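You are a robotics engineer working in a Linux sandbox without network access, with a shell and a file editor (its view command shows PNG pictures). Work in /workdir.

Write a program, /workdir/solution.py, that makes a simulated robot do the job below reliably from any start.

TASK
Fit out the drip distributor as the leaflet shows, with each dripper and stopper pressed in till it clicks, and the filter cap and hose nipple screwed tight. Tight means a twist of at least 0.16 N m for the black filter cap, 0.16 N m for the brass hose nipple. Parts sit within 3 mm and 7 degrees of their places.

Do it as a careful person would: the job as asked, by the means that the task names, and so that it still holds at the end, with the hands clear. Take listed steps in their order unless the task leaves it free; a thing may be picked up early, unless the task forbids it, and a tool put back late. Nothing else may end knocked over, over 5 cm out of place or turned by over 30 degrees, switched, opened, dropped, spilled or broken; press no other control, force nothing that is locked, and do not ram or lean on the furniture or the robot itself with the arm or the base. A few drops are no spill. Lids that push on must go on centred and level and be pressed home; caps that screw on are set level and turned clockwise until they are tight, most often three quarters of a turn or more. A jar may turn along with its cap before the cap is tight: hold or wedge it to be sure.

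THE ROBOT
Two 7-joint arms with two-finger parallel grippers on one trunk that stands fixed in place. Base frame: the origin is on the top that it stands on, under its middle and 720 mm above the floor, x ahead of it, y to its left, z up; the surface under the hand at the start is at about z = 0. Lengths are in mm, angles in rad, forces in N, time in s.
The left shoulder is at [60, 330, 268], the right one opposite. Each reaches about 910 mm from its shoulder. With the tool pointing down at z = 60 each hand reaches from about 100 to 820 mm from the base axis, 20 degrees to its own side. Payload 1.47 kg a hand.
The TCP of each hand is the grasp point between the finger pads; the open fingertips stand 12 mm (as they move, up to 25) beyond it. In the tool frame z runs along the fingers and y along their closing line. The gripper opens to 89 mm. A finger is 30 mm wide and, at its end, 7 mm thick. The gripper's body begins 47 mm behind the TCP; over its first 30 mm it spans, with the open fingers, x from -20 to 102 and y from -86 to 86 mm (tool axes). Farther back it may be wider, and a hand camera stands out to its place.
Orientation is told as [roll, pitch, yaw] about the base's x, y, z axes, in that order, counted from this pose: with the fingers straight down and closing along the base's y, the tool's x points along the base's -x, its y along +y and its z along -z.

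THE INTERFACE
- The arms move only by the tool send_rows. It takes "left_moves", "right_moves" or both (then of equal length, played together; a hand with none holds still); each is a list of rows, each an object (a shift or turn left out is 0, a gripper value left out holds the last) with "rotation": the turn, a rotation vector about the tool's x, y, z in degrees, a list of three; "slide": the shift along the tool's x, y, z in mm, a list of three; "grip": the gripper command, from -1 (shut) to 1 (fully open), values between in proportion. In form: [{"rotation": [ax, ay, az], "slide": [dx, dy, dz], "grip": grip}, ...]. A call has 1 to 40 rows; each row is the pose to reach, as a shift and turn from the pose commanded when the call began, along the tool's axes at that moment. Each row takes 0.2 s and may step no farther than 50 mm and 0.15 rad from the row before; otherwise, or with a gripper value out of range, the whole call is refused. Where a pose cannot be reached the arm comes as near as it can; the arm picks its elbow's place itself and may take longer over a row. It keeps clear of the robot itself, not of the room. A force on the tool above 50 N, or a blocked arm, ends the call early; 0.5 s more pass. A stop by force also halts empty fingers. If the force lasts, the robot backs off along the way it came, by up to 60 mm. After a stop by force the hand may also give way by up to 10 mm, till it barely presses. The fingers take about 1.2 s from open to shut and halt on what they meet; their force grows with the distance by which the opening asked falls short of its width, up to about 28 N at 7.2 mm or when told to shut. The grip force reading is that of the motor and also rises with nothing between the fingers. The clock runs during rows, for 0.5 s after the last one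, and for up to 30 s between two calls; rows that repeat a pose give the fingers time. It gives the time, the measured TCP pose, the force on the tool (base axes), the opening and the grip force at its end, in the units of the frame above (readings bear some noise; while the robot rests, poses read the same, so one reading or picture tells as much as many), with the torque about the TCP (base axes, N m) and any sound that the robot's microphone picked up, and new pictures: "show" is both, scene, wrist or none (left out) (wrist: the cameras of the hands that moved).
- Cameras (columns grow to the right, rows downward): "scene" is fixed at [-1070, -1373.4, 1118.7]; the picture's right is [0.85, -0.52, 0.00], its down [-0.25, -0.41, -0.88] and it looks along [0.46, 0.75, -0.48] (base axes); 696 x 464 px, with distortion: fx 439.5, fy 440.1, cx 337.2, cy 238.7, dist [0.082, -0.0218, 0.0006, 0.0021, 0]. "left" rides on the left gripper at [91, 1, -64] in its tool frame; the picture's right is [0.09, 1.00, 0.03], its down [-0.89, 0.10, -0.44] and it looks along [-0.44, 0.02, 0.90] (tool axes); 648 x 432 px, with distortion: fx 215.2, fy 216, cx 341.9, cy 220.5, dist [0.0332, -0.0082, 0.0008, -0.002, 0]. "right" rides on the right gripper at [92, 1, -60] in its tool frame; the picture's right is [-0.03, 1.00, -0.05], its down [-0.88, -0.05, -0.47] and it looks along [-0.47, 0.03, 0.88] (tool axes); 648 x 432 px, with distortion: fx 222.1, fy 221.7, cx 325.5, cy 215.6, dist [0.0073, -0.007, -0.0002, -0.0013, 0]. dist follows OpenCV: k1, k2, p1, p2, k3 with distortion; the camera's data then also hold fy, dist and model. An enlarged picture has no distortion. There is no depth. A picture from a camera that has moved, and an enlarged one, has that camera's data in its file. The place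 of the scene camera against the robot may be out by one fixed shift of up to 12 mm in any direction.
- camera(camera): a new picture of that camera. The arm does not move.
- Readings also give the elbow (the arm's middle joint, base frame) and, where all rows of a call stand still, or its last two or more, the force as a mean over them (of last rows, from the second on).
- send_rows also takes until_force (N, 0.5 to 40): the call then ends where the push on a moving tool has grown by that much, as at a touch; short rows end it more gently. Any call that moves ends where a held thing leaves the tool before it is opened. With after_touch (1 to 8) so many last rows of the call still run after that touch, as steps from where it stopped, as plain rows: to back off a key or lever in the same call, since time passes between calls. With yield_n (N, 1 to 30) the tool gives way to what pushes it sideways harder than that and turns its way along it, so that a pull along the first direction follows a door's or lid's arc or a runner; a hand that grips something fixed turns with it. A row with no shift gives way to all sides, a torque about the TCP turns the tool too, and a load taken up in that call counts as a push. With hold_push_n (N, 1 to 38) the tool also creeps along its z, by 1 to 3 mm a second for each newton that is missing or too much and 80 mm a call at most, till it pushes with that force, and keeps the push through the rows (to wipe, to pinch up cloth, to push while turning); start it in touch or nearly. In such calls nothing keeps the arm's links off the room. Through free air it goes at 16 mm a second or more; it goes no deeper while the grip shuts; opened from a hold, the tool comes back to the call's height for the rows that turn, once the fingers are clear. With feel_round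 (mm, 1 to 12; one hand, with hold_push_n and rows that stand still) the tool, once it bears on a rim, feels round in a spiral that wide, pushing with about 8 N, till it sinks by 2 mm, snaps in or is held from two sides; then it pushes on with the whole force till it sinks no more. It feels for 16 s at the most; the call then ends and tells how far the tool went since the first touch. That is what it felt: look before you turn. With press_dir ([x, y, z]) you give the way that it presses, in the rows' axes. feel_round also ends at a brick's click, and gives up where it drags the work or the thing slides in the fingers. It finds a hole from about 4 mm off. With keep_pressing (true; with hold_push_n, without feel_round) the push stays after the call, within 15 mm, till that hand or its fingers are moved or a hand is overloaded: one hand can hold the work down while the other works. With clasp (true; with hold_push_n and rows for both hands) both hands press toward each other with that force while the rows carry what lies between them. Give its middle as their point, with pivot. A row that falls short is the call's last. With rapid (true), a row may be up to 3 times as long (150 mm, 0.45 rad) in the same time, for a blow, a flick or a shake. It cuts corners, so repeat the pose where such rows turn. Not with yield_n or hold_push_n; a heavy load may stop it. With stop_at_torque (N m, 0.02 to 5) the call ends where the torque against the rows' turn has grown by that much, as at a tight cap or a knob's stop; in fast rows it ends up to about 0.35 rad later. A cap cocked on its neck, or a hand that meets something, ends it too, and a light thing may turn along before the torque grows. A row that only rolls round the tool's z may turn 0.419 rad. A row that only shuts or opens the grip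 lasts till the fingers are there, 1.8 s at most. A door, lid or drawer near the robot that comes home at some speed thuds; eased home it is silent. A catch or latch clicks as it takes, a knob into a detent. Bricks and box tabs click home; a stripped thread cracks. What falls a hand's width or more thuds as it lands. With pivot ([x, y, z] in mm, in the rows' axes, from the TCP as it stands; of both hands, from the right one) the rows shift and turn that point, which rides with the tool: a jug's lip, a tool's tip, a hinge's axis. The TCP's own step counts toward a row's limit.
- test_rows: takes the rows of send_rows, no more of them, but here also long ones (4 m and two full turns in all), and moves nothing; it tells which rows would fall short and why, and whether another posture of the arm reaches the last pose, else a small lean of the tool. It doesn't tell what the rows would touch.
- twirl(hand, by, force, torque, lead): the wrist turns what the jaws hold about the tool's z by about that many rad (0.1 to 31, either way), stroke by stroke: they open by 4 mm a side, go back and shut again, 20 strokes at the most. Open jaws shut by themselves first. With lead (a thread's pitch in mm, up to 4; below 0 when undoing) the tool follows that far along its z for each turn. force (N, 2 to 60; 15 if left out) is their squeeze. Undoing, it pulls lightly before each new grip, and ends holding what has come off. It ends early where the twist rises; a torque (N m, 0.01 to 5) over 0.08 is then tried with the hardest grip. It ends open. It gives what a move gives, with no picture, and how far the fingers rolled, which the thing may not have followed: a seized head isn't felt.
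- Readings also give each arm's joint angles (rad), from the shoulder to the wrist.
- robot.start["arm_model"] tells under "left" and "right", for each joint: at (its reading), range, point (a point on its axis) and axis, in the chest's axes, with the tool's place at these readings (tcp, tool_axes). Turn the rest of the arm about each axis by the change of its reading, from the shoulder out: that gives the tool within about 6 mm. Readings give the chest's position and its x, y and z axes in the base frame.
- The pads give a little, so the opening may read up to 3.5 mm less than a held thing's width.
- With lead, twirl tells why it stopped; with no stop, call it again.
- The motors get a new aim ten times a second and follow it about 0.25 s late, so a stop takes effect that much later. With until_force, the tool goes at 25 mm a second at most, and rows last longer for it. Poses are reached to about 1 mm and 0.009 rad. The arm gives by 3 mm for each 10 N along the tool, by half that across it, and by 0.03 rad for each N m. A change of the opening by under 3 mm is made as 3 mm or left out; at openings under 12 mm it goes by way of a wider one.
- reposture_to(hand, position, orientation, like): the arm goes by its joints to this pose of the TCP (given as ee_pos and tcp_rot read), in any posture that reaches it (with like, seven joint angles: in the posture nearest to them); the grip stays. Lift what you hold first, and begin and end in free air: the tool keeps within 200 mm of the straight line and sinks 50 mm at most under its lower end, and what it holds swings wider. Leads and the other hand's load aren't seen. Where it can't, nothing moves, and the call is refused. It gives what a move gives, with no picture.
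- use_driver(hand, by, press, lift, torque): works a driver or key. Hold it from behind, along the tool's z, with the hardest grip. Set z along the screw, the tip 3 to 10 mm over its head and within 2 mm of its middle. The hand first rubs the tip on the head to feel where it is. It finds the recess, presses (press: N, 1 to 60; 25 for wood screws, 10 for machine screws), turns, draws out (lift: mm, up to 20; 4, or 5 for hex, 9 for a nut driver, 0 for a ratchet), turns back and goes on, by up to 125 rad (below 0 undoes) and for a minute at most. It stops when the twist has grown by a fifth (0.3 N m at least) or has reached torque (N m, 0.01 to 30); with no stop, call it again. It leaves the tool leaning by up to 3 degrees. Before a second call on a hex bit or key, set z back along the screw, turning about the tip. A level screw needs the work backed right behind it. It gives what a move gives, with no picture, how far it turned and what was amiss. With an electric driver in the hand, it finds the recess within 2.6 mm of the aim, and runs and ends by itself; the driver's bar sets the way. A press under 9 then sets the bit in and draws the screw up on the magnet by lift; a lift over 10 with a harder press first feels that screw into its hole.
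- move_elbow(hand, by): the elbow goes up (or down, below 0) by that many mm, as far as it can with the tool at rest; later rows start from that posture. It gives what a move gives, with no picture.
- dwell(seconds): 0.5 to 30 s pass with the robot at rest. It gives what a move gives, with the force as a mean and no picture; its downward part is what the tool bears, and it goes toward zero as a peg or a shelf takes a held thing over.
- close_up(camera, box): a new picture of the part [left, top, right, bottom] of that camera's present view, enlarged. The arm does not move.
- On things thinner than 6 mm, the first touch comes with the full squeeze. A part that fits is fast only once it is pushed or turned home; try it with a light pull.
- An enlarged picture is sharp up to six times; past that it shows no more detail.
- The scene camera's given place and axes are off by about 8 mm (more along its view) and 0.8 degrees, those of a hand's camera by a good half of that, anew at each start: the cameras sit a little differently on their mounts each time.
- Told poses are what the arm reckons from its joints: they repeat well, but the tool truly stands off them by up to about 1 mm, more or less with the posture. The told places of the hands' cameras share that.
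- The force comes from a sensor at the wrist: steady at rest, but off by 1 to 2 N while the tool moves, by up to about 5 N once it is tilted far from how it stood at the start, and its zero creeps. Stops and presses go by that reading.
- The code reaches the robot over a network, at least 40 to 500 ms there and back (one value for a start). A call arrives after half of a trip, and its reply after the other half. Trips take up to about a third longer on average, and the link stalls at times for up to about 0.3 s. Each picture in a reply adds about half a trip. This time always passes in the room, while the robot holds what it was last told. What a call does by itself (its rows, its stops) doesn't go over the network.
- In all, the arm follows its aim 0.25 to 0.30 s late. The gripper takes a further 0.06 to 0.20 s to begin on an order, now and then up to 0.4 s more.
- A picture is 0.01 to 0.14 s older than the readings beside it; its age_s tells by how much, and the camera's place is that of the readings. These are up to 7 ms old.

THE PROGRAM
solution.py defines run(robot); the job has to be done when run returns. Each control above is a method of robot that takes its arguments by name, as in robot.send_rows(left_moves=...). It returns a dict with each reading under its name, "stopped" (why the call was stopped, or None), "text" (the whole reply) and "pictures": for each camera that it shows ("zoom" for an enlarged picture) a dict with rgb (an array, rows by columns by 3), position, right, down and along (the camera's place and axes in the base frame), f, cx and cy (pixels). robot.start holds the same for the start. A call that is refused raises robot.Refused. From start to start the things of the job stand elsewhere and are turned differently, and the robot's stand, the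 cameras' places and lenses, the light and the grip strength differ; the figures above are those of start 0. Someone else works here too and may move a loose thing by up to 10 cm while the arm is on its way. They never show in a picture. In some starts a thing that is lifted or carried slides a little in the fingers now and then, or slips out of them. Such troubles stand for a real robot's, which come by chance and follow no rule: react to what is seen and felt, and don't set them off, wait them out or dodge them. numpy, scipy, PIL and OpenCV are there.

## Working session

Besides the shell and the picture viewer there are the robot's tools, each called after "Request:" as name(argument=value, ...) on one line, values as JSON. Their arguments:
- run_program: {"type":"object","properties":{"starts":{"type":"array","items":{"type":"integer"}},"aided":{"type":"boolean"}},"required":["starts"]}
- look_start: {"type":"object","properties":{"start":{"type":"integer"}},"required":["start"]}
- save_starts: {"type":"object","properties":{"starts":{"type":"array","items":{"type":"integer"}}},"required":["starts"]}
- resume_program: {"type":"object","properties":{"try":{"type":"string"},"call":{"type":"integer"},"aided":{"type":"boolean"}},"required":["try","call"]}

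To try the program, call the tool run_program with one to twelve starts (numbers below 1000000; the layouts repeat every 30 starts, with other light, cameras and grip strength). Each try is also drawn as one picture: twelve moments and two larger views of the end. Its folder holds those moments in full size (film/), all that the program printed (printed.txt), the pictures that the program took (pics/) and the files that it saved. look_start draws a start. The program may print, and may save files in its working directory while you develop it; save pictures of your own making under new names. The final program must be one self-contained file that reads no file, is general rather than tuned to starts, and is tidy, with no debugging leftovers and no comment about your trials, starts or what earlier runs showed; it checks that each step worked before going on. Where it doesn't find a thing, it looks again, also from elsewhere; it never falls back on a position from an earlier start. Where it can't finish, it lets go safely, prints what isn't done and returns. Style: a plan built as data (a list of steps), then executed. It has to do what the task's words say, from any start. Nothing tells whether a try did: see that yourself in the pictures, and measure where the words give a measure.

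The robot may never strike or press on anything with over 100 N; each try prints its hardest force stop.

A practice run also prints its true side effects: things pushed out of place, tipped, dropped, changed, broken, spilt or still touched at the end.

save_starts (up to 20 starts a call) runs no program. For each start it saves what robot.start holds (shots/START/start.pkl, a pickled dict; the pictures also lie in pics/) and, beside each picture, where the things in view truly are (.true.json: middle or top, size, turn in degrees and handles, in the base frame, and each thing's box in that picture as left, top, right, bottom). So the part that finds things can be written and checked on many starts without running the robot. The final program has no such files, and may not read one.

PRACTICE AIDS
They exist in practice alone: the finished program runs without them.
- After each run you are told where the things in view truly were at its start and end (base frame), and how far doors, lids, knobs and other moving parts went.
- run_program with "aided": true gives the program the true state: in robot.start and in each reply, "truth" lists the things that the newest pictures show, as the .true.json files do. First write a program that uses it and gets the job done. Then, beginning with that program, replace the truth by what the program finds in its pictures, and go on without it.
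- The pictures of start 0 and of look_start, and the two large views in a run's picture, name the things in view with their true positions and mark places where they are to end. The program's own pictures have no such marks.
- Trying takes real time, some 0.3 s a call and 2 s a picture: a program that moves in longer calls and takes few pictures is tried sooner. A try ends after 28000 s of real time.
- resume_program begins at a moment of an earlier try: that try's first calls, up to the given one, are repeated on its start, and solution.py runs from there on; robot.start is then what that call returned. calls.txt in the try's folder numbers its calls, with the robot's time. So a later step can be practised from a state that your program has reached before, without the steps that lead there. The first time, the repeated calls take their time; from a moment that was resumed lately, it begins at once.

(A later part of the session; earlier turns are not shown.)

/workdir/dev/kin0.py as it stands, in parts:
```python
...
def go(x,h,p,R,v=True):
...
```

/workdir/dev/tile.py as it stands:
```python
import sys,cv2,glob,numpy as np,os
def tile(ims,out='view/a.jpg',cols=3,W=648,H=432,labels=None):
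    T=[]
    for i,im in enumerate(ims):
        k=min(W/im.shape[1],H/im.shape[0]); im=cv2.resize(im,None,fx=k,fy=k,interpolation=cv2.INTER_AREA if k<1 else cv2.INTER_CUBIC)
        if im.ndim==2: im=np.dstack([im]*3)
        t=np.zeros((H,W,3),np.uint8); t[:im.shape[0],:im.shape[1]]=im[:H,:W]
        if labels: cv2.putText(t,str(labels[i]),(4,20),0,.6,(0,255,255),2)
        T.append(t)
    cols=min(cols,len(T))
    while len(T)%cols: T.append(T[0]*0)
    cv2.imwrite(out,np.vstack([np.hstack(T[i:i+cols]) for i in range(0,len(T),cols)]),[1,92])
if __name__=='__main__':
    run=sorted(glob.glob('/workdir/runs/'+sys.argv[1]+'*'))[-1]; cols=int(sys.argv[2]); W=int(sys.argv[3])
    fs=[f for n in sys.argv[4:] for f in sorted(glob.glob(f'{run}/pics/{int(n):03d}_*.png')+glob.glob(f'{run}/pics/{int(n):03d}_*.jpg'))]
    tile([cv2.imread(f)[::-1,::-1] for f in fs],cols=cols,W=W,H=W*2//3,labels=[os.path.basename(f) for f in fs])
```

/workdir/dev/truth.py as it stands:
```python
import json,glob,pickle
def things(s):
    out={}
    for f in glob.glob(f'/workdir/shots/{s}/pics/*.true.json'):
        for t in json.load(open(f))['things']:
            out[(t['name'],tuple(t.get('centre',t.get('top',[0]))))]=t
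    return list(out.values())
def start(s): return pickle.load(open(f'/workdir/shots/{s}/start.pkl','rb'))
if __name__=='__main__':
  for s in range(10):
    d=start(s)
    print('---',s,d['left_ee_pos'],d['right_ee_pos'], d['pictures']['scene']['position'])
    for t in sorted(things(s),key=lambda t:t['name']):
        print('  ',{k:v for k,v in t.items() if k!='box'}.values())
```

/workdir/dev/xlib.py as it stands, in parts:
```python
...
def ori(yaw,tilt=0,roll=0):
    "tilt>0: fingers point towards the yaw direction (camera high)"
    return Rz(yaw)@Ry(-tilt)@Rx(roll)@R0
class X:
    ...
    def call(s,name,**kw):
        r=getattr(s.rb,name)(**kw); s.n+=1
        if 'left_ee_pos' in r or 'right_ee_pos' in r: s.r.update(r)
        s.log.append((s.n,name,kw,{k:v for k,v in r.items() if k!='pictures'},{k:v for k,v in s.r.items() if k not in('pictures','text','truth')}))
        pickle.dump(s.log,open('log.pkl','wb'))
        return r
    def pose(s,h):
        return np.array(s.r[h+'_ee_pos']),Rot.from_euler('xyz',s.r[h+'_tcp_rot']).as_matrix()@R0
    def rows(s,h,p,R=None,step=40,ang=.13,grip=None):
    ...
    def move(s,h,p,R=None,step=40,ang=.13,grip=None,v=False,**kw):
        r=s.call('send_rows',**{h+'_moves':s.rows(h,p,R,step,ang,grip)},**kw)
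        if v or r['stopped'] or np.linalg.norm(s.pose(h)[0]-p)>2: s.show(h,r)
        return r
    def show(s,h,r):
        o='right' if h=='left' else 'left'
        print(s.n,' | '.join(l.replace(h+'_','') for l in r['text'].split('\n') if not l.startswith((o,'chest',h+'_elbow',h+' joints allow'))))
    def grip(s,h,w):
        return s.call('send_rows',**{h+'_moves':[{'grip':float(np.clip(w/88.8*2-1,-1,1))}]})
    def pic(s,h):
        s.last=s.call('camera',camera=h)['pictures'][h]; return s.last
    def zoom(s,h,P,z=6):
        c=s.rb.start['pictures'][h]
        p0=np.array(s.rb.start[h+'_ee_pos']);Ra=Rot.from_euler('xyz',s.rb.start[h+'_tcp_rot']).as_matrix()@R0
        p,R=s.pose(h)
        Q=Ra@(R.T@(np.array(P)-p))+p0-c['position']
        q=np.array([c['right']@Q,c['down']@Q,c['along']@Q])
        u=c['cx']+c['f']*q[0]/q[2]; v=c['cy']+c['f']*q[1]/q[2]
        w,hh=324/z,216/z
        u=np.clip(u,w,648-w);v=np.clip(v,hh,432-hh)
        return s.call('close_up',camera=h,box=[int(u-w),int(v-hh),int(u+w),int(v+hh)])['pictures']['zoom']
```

View /workdir/view/a.jpg

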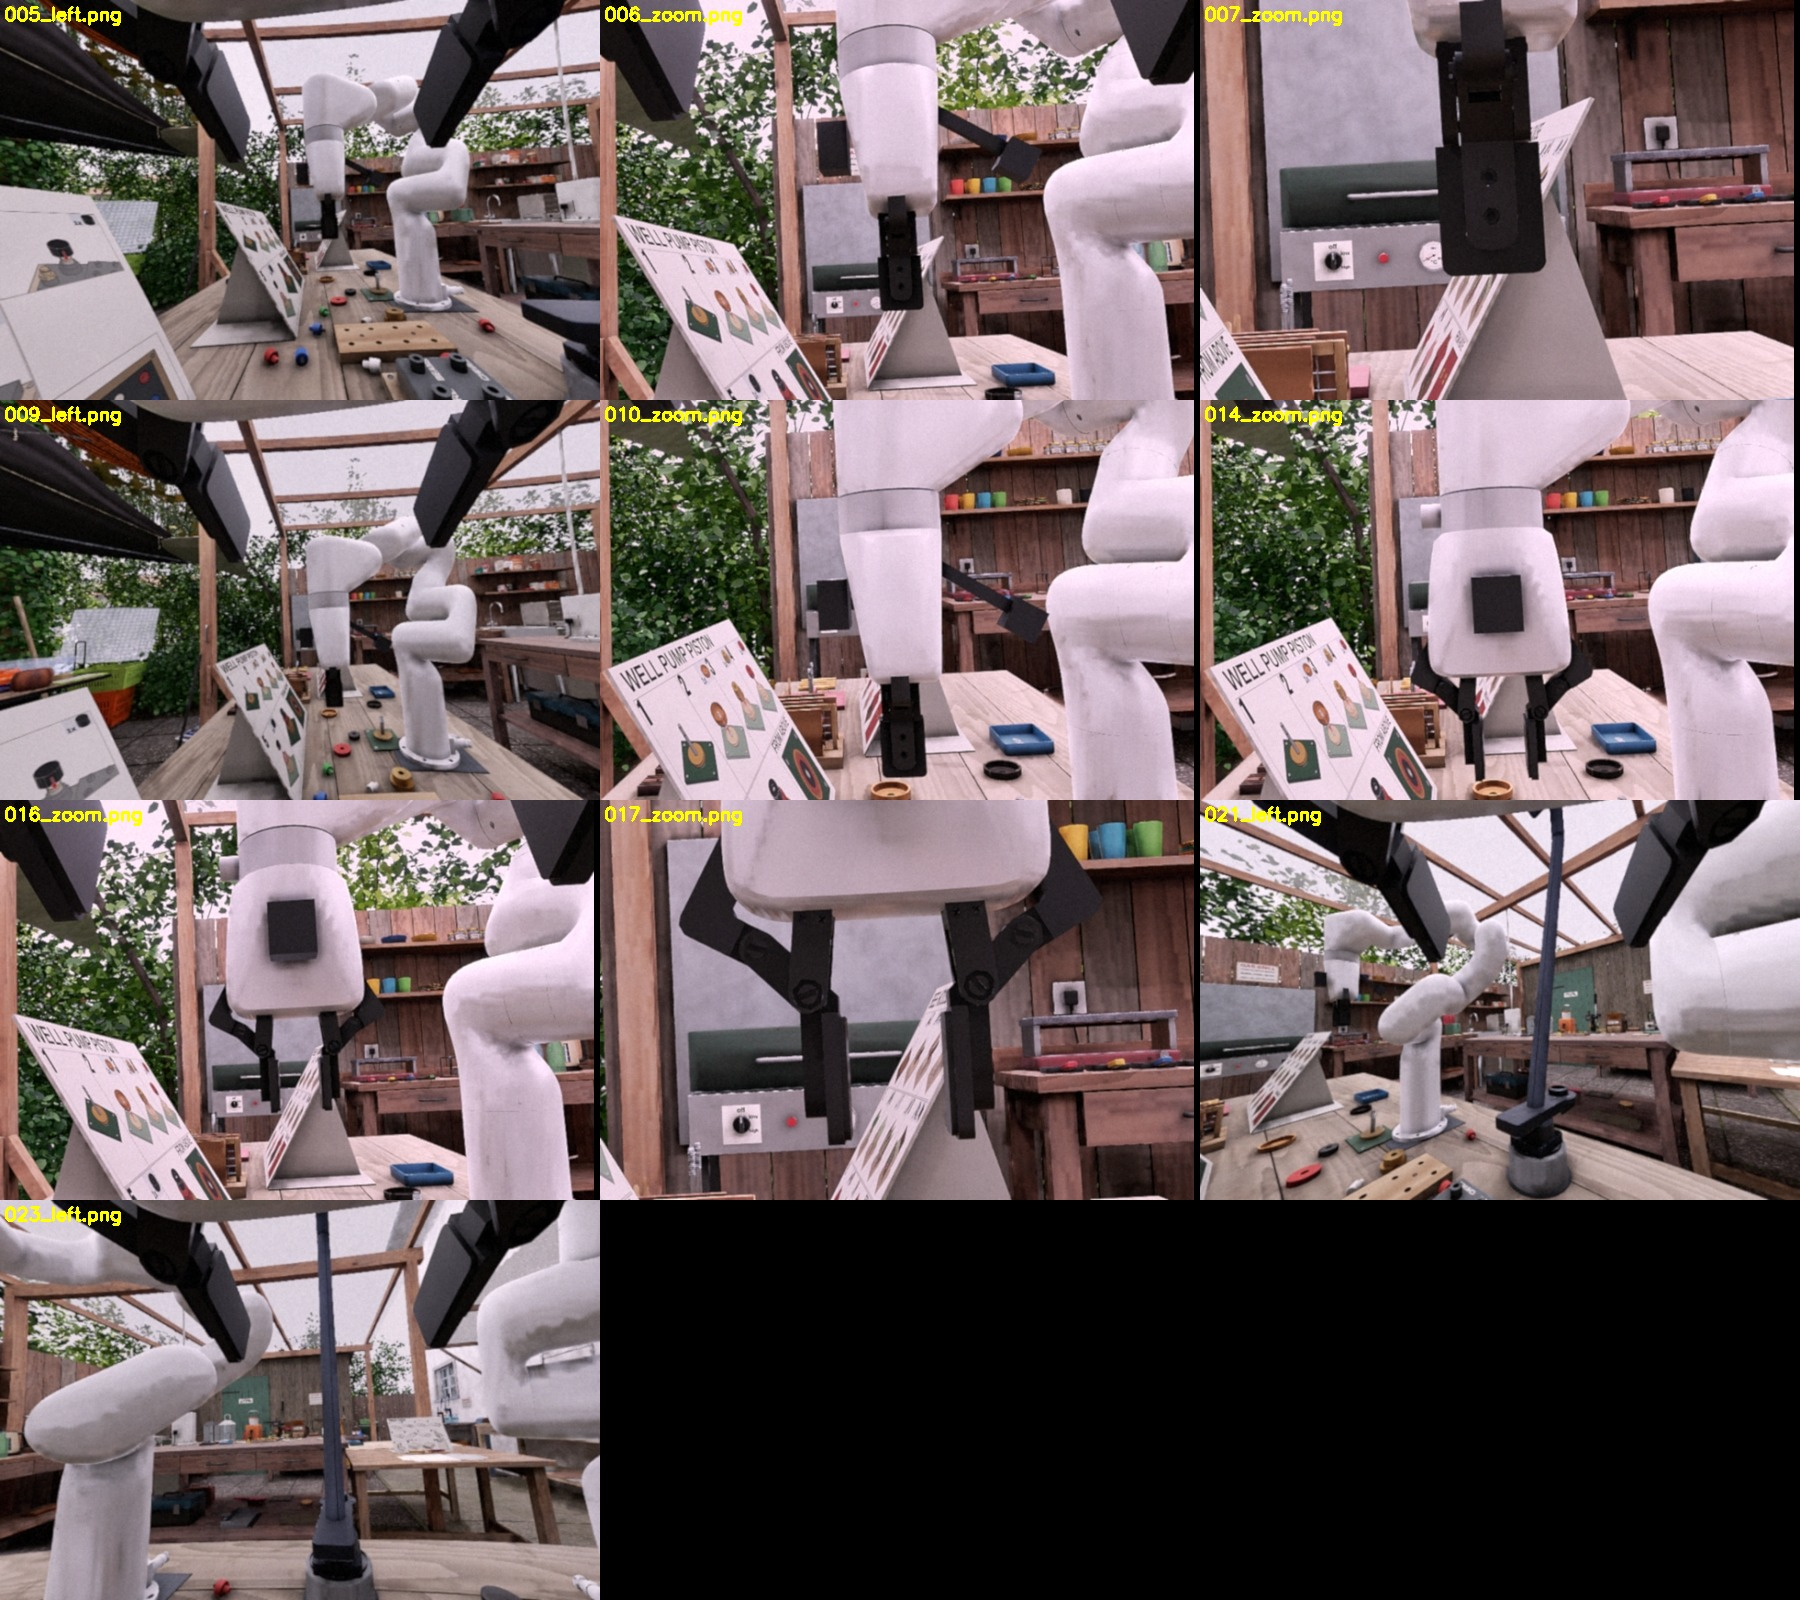

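View /workdir/runs/007_start7/film.png

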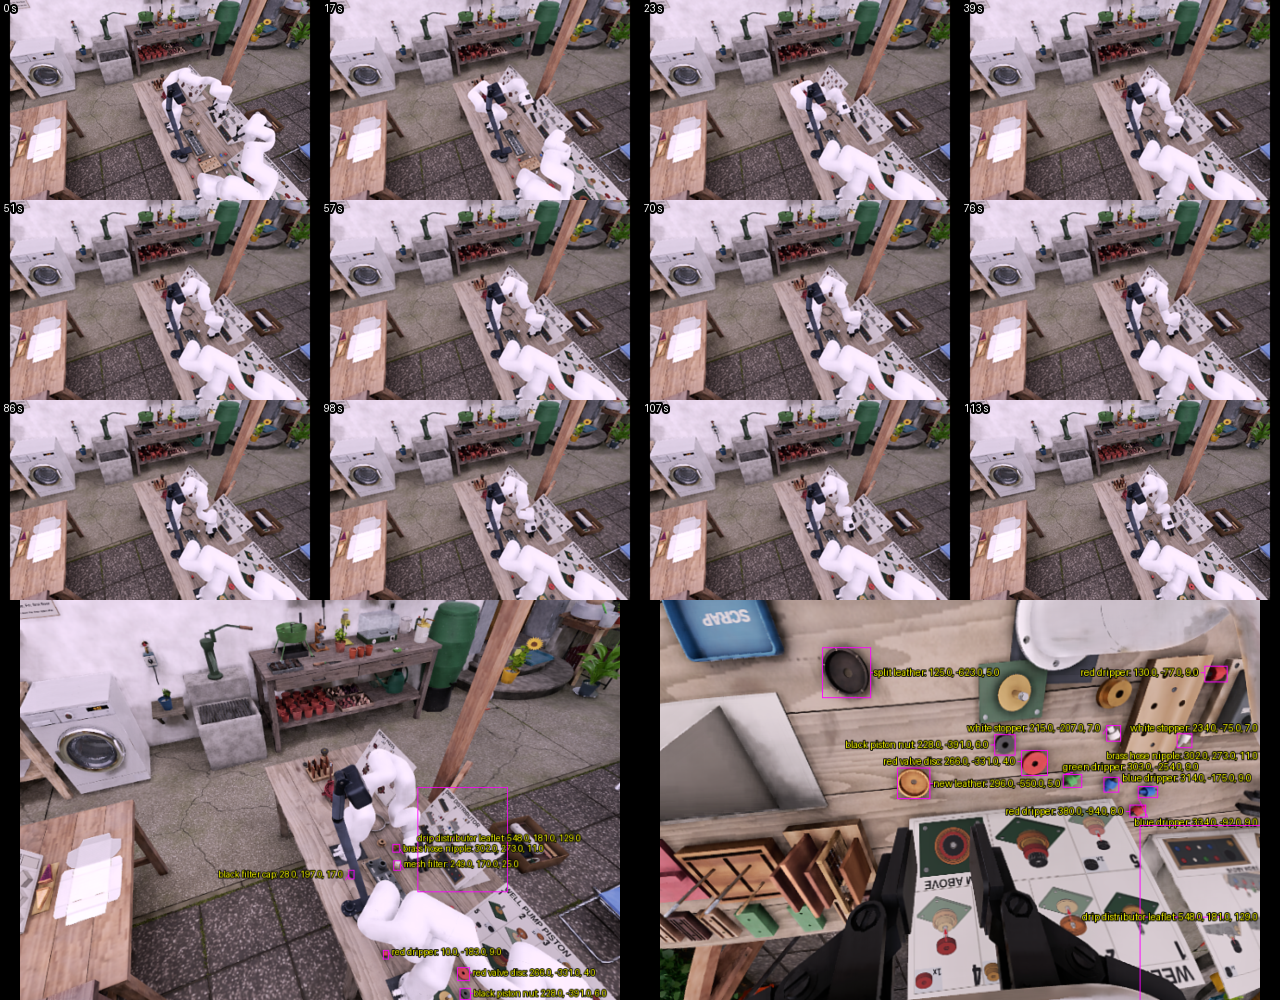

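```bash
cd /workdir; cat > dev/hand.py <<'E'
import sys,cv2,numpy as np,json,pickle
sys.path.insert(0,'dev')
from xlib import *
from tile import tile
def proj(c,P):
    q=(P-c['position'])@np.array([c['right'],c['down'],c['along']]).T
    return np.stack([c['cx']+c['f']*q[...,0]/q[...,2],c['cy']+c['f']*q[...,1]/q[...,2]],-1)
def ortho(n,p,eu,ev,ur,vr,k,g):
    f=f'runs/007_start7/pics/{n}';c=json.load(open(f+'.json'));im=cv2.imread(f+'.png')
    u,v=np.meshgrid(np.arange(ur[0],ur[1],1/k),np.arange(vr[0],vr[1],1/k))
    o=cv2.remap(im,proj(c,p+u[...,None]*eu+v[...,None]*ev).astype('f'),None,1)
    o=(255*(o/255.)**.6).astype('uint8')
    for a in range(ur[0],ur[1],g):
        cv2.line(o,(int((a-ur[0])*k),0),(int((a-ur[0])*k),2000),(0,255,0) if a else (255,0,0));cv2.putText(o,str(a),(int((a-ur[0])*k),12),0,.4,(0,0,255))
    for a in range(vr[0],vr[1],g):
        cv2.line(o,(0,int((a-vr[0])*k)),(2000,int((a-vr[0])*k)),(0,255,0) if a else (255,0,0));cv2.putText(o,str(a),(0,int((a-vr[0])*k)),0,.4,(0,0,255))
    return o
p=np.array([279.8,-149.8,199.9]);A=ori(0);B=ori(90)
tile([ortho('010_zoom',p,A[:,0],A[:,2],(-100,140),(-260,40),2.6,20),ortho('014_zoom',p,B[:,1],B[:,2],(-120,120),(-260,40),2.6,20),ortho('017_zoom',p,B[:,1],B[:,2],(-10,80),(-70,40),7,10)],W=630,H=780)
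L=pickle.load(open('runs/007_start7/log.pkl','rb'))
for l in L[62:66]: print(l[1],str(l[2])[:400],l[3]['left_ee_pos'],l[3]['left_joint angles'])
E
python3 dev/hand.py
```

```text
reposture_to {'hand': 'left', 'position': [350.0, 111.65063509461096, 97.5], 'orientation': [-1.1102230246251565e-16, -1.0471975511965974, -1.5707963267948966], 'like': [0.14942735359756298, -0.011847808594628225, 5.775552996221022e-07, 2.7393473866502314, 1.4736891419706022, 1.0362234163742126, 0.4808720835416816]} [350.7, 111.9, 97.5] [0.257, -0.012, -0.106, 2.738, 1.473, 1.033, 0.482]
send_rows {'left_moves': [{'grip': -0.5495495495495495}]} [350.5, 111.7, 97.3] [0.257, -0.01, -0.106, 2.738, 1.471, 1.033, 0.482]
send_rows {'left_moves': [{'slide': [25.863594803297353, -0.2499450009626784, 15.002836417518358], 'rotation': [-0.054653785070324354, -0.034307300774408224, -0.03159802642117135]}, {'slide': [51.727189606594706, -0.4998900019253568, 30.005672835036716], 'rotation': [-0.10930757014064871, -0.06861460154881645, -0.0631960528423427]}]} [349.2, 111.2, 48.9] [0.145, 0.185, 0.012, 2.691, 1.567, 1.021, 0.307]
```

View /workdir/view/a.jpg

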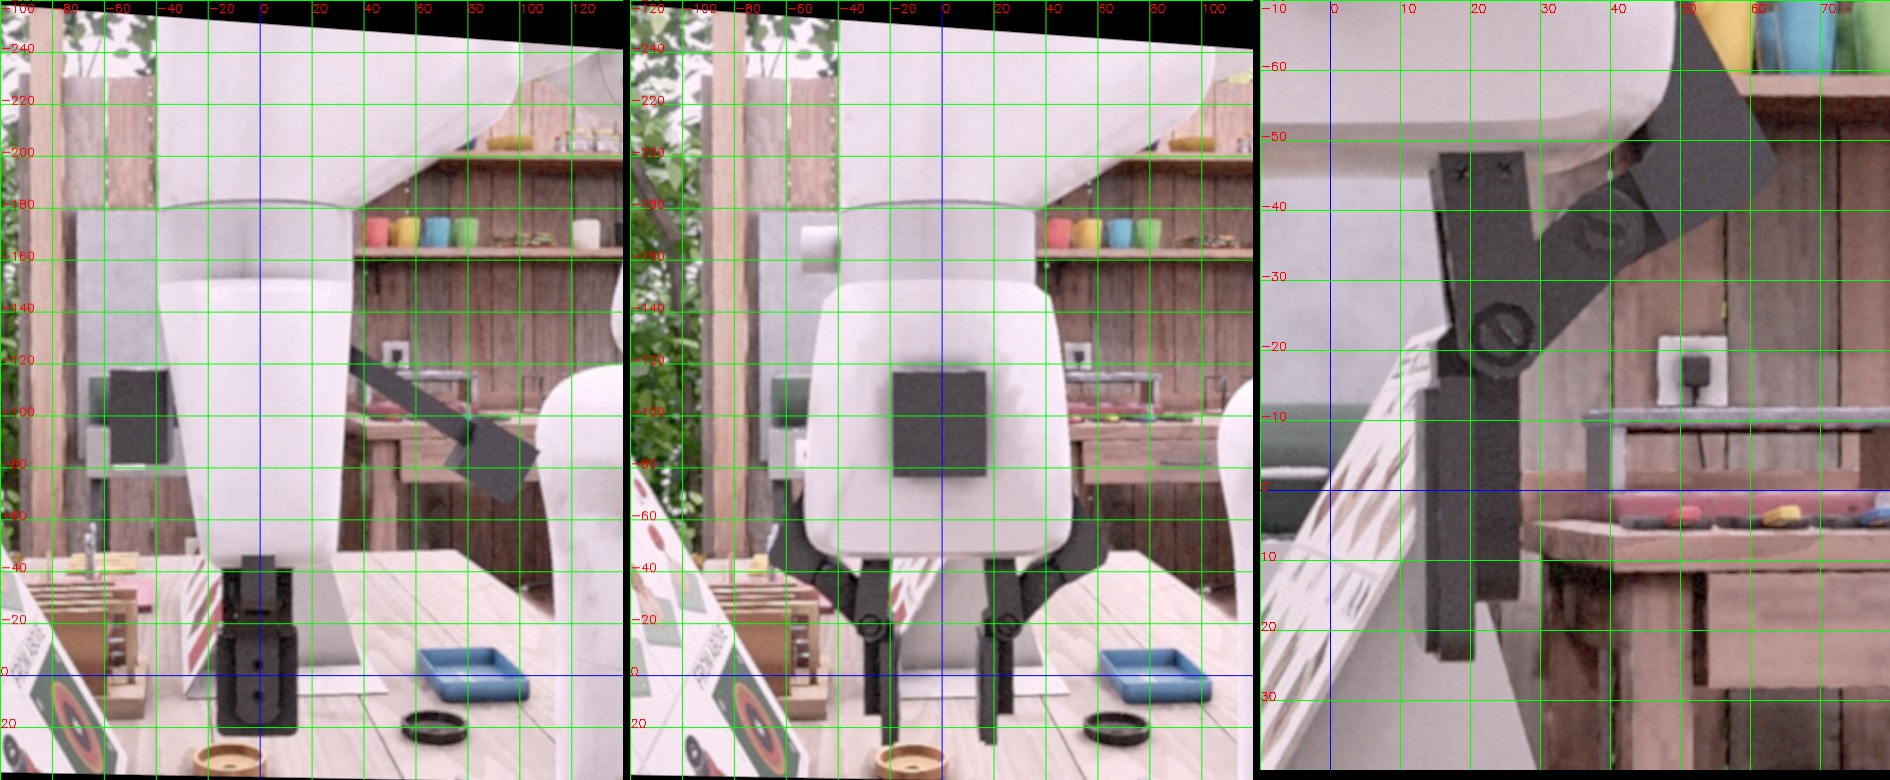

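```bash
cd /workdir; cat > dev/x3.py <<'E'
def run(robot):
    print(robot.start.keys())
    if 'arm_model' not in robot.start: robot.start['arm_model']=pickle.load(open('/workdir/shots/7/start.pkl','rb'))['arm_model']
    x=X(robot); h='left'
    def look(h,P,yaw,tilt,dist):
        R=ori(yaw,tilt); d=R@np.array([-.44,0,.9]); c=np.array(P)-d*dist
        go(x,h,c-R@np.array([91,0,-62]),R,v=False)
    look('right',[300,250,80],90,52,420)
    for k in range(2):
        p,R=x.pose(h)
        r=x.call('send_rows',left_moves=x.rows(h,p-[0,0,39],R,step=1),until_force=5); x.show(h,r)
        if r['stopped']: break
    x.pic('right'); x.call('close_up',camera='right',box=[200,130,450,300])
    x.move(h,x.pose(h)[0]+[0,0,80])
    for w,tilt,roll in ((20,-15,0),(20,-30,0),(20,-38,0),(20,-45,0),(0,0,20)):
        R=ori(-90,tilt,roll); tip=np.array([350,90,45.])
        go(x,h,tip+[0,0,40]-R[:,2]*25,R,v=False); x.grip(h,w)
        r=x.call('send_rows',left_moves=x.rows(h,tip-[0,0,20]-R[:,2]*25,R,step=5),until_force=4)
        r=x.call('send_rows',left_moves=x.rows(h,x.pose(h)[0]-[0,0,30],R,step=1),until_force=2)
        x.show(h,r)
        p,RR=x.pose(h); print('touch',w,tilt,roll,'tip z',(p+RR[:,2]*25)[2].round(2),r['left_contact_force'],r['left_torque'])
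        x.move(h,p+[0,0,60])
    r=x.call('test_rows',left_moves=[{'slide':[0,0,-50]},{'slide':[0,-400,-50]}]); print(r)
    r=x.call('test_rows',left_moves=[{'slide':[0,0,-50]}]); print(r['text'])
E
cat dev/xlib.py dev/kin0.py dev/x3.py > solution.py
```

```text
(no output)
```

Request:
resume_program(try="runs/007_start7", call=64)

```text
start 7: the program ran to its end; ended at 175 s after 33 calls; force stops 0; side effects: none; picture: runs/008_start7/film.png
truly, at the start (base frame, mm): mesh filter middle [249.0, 170.0, 25.0], turned -21.0 degrees; red dripper middle [380.0, -94.0, 8.0], turned 45.0 degrees; green dripper middle [303.0, -254.0, 9.0], turned 126.0 degrees; white stopper middle [234.0, -75.0, 7.0], turned -15.0 degrees; red dripper middle [130.0, -77.0, 9.0], turned 97.0 degrees; blue dripper middle [314.0, -175.0, 9.0], turned -20.0 degrees; white stopper middle [215.0, -207.0, 7.0], turned 150.0 degrees; red dripper middle [10.0, -183.0, 9.0], turned 76.0 degrees; blue dripper middle [334.0, -92.0, 9.0], turned -80.0 degrees; black filter cap middle [28.0, 197.0, 17.0], turned 35.0 degrees; brass hose nipple middle [302.0, 273.0, 11.0], turned -60.0 degrees; drip distributor leaflet middle [548.0, 181.0, 129.0], turned -90.0 degrees; pump piston leaflet middle [458.0, -355.0, 129.0], turned -86.0 degrees; red valve disc middle [266.0, -331.0, 4.0], turned -58.0 degrees; brass spreader middle [155.0, -228.0, 9.0], turned -119.0 degrees; black piston nut middle [228.0, -391.0, 6.0], turned -100.0 degrees
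truly, at the end (base frame, mm): mesh filter middle [249.0, 170.0, 25.0], turned -21.0 degrees; red dripper middle [380.0, -94.0, 8.0], turned 45.0 degrees; white stopper middle [234.0, -75.0, 7.0], turned -15.0 degrees; red dripper middle [130.0, -77.0, 9.0], turned 97.0 degrees; blue dripper middle [314.0, -175.0, 9.0], turned -20.0 degrees; white stopper middle [215.0, -207.0, 7.0], turned 150.0 degrees; red dripper middle [10.0, -183.0, 9.0], turned 76.0 degrees; blue dripper middle [334.0, -92.0, 9.0], turned -80.0 degrees; black filter cap middle [28.0, 197.0, 17.0], turned 35.0 degrees; brass hose nipple middle [302.0, 273.0, 11.0], turned -60.0 degrees; drip distributor leaflet middle [548.0, 181.0, 129.0], turned -90.0 degrees; pump piston leaflet middle [458.0, -355.0, 129.0], turned -86.0 degrees; steel hoop middle [266.0, 468.0, 7.0], turned -110.0 degrees
h 20 -15 0 tip z 2.67 [0.4, 0.3, 0.8] [-0.05, 0.08, 0.02]
15 clock: 147.6 | ee_pos: [349.9, 77.2, 64.8] | tcp_rot: [-0.003, 0.522, -1.572] | contact_force: [0.7, 0.4, 0.5] | torque: [-0.12, 0.08, 0.06] | width: 19.9 | grip_force: 0.1 | joint angles: [0.883, 0.293, 0.005, 2.18, -0.356, 1.117, 2.69] | left hand out of reach, approached as far as the arm can: row 3 (row 3: the arm would meet the other arm; short by 3.0 mm and 0.0 rad)
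touch 20 -30 0 tip z 43.13 [0.7, 0.4, 0.5] [-0.12, 0.08, 0.06]
refused [350.          74.60846312 104.70026884] [ 0.94  0.32  0.    2.04 -0.38  1.36  2.7 ] it found no way there; nothing moved
19 clock: 153.5 | ee_pos: [349.8, 76.0, 89.1] | tcp_rot: [0.003, 0.59, -1.567] | contact_force: [0.9, 0.5, 0.6] | torque: [-0.16, 0.1, 0.09] | width: 19.9 | grip_force: 0.0 | joint angles: [0.901, 0.29, 0.016, 2.115, -0.37, 1.246, 2.702] | left hand out of reach, approached as far as the arm can: row 3 (row 3: the arm would meet the other arm; short by 3.0 mm and 0.0 rad)
touch 20 -38 0 tip z 68.33 [0.9, 0.5, 0.6] [-0.16, 0.1, 0.09]
refused [350.          72.32233047 102.67766953] [ 0.97  0.42 -0.    1.94 -0.41  1.48  2.73] it found no way there; nothing moved
23 clock: 159.4 | ee_pos: [349.9, 74.8, 117.0] | tcp_rot: [0.0, 0.644, -1.567] | contact_force: [0.5, 0.6, 0.7] | torque: [-0.16, 0.06, 0.07] | width: 19.9 | grip_force: 0.0 | joint angles: [0.911, 0.279, 0.026, 2.051, -0.377, 1.372, 2.695] | left hand out of reach, approached as far as the arm can: row 4 (row 4: the arm would meet the other arm; short by 4.0 mm and 0.017 rad)
touch 20 -45 0 tip z 97.01 [0.5, 0.6, 0.7] [-0.16, 0.06, 0.07]
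28 clock: 173.6 | ee_pos: [341.6, 90.1, 22.8] | tcp_rot: [0.349, -0.002, -1.569] | contact_force: [0.6, -0.2, 0.6] | torque: [0.06, 0.1, -0.01] | width: 0.0 | grip_force: 22.9 | joint angles: [-1.08, -0.272, 1.901, 2.803, -0.243, 0.016, 2.677] | stopped in row 28 (left hand): the force on the tool changed by as much as was asked; the commanded pose now lies on the row's line, as far along as the tool got
touch 0 0 20 tip z -0.69 [0.6, -0.2, 0.6] [0.06, 0.1, -0.01]
{'stopped': None, 'text': "left hand would fall short: row 2 (row 2: the arm would meet the robot's body; short by 218.0 mm and 0.0 rad; another posture of the arm reaches the last pose)", 'left hand would fall short': "row 2 (row 2: the arm would meet the robot's body; short by 218.0 mm and 0.0 rad; another posture of the arm reaches the last pose)", 'pictures': {}}
every row is in reach
```

```bash
cd /workdir; head -4 runs/008_start7/printed.txt | cut -c1-600; ls runs/008_start7/pics/*.png | xargs -n1 basename | xargs;python3 dev/tile.py 008 2 700 $(seq 1 100)
```

```text
dict_keys(['stopped', 'text', 'clock', 'left_ee_pos', 'left_tcp_rot', 'left_contact_force', 'left_mean force', 'left_torque', 'left_width', 'left_grip_force', 'left_joint angles', 'left_elbow', 'right_ee_pos', 'right_tcp_rot', 'right_contact_force', 'right_mean force', 'right_torque', 'right_width', 'right_grip_force', 'right_joint angles', 'right_elbow', "left joints allow a turn about the tool's z of", 'chest position', 'chest axes', 'pictures', 'arm_model'])
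2 clock: 122.4 | ee_pos: [350.2, 111.8, 59.0] | tcp_rot: [0.0, -1.046, -1.573] | contact_force: [-0.6, -1.0, -0.8] | torque: [0.03, 0.05, 0.08] | width: 19.9 | grip_force: 0.0 | joint angles: [0.148, 0.147, 0.005, 2.702, 1.548, 1.025, 0.34]
3 clock: 125.7 | ee_pos: [349.8, 111.5, 48.4] | tcp_rot: [-0.002, -1.04, -1.569] | contact_force: [-0.9, -1.7, 0.8] | torque: [0.21, 0.07, 0.12] | width: 19.9 | grip_force: 0.0 | joint angles: [0.15, 0.187, 0.007, 2.691, 1.567, 1.018, 0.309] | stopped in row 13 (left hand): the force on the tool changed by as much as was asked; the commanded pose now lies on the row's line, as far along as the tool got
10 clock: 140.1 | ee_pos: [349.9, 83.6, 26.8] | tcp_rot: [0.0, 0.264, -1.569] | contact_force: [0.4, 0.3, 0.8] | torque: [-0.05, 0.08, 0.02] | width: 19.9 | grip_force: 0.1 | joint angles: [0.426, 0.241, 0.351, 2.396, -0.4, 0.75, 2.674] | stopped in row 25 (left hand): the force on the tool changed by as much as was asked; the commanded pose now lies on the row's line, as far along as the tool got
087_right.png 088_zoom.png
```

View /workdir/view/a.jpg

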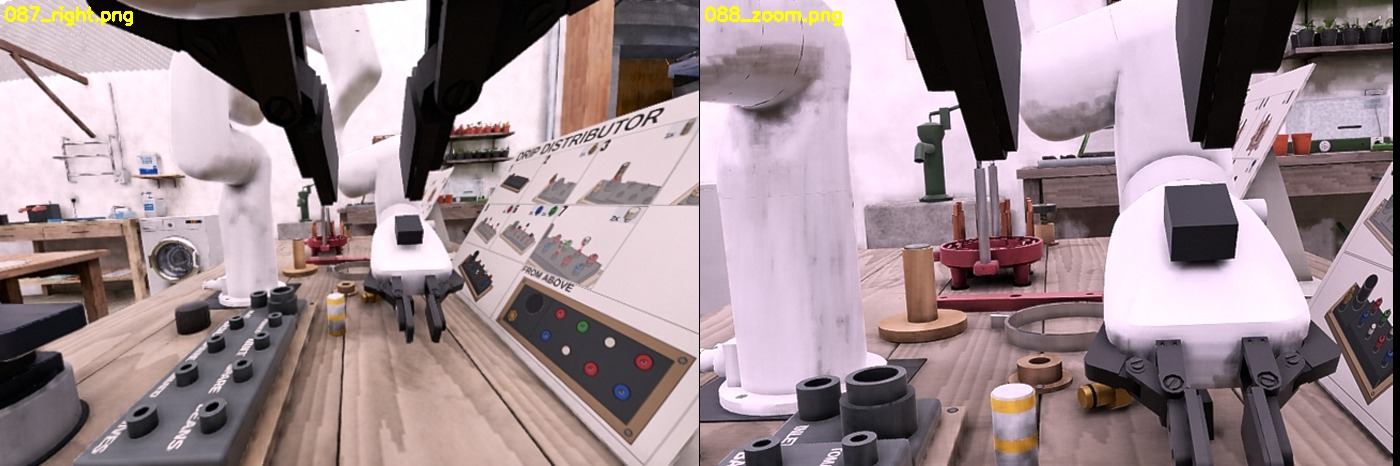

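```bash
cd /workdir; df -h . | tail -1; cat > dev/ortho.py <<'E'
import sys,cv2,numpy as np,json,pickle
sys.path.insert(0,'dev')
from tile import tile
def proj(c,P):
    q=(P-c['position'])@np.array([c['right'],c['down'],c['along']]).T
    x,y=q[...,0]/q[...,2],q[...,1]/q[...,2];k1,k2,p1,p2,_=c.get('dist',[0]*5);r=x*x+y*y;d=1+k1*r+k2*r*r
    return np.stack([c['cx']+c['f']*(x*d+2*p1*x*y+p2*(r+2*x*x)),c['cy']+c.get('fy',c['f'])*(y*d+p1*(r+2*y*y)+2*p2*x*y)],-1)
def ortho(f,p,eu,ev,ur,vr,k,g,gam=.7):
    c=json.load(open(f+'.json'));im=cv2.imread(f+'.png')
    u,v=np.meshgrid(np.arange(ur[0],ur[1],1/k),np.arange(vr[0],vr[1],1/k))
    o=cv2.remap(im,proj(c,np.array(p)+u[...,None]*np.array(eu)+v[...,None]*np.array(ev)).astype('f'),None,2)
    o=(255*(o/255.)**gam).astype('uint8');o0=o.copy()
    for a in range(ur[0],ur[1],g): cv2.line(o,(int((a-ur[0])*k),0),(int((a-ur[0])*k),3000),(0,255,0) if a else (255,0,0))
    for a in range(vr[0],vr[1],g): cv2.line(o,(0,int((a-vr[0])*k)),(3000,int((a-vr[0])*k)),(0,255,0) if a else (255,0,0))
    o=cv2.addWeighted(o,.4,o0,.6,0)
    for a in range(ur[0],ur[1],g):cv2.putText(o,str(a),(int((a-ur[0])*k),12),0,.4,(0,0,255))
    for a in range(vr[0],vr[1],g):cv2.putText(o,str(a),(0,int((a-vr[0])*k)),0,.4,(0,0,255))
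    return o
E
python3 -c "
import sys; sys.path.insert(0,'dev')
from ortho import *
from truth import *
print([(s,start(s)['pictures']['scene']['position'].astype(int).tolist()) for s in range(30) if abs(start(s)['pictures']['scene']['position'][0])<400])
tile([ortho('runs/007_start7/pics/021_left',[0,0,0],[1,0,0],[0,0,-1],(-200,200),(-700,50),1.1,50),ortho('runs/007_start7/pics/023_left',[30,0,0],[0,1,0],[0,0,-1],(-200,200),(-700,50),1.1,50),
ortho('shots/1/pics/000_scene',[0,0,0],[1,0,0],[0,0,-1],(-300,200),(-900,50),.9,50),ortho('runs/007_start7/pics/005_left',[0,-330,0],[1,0,0],[0,0,-1],(-100,300),(-700,50),1.1,50)],W=450,H=850,cols=4)"
```

```text
/dev/vda        252G  1.7G   80G   2% /
[(5, [-258, -533, 1511]), (6, [-149, -1632, 540]), (7, [-384, -522, 1353]), (11, [-70, -328, 964]), (26, [-184, -1283, 510]), (29, [-97, -40, 769])]
```

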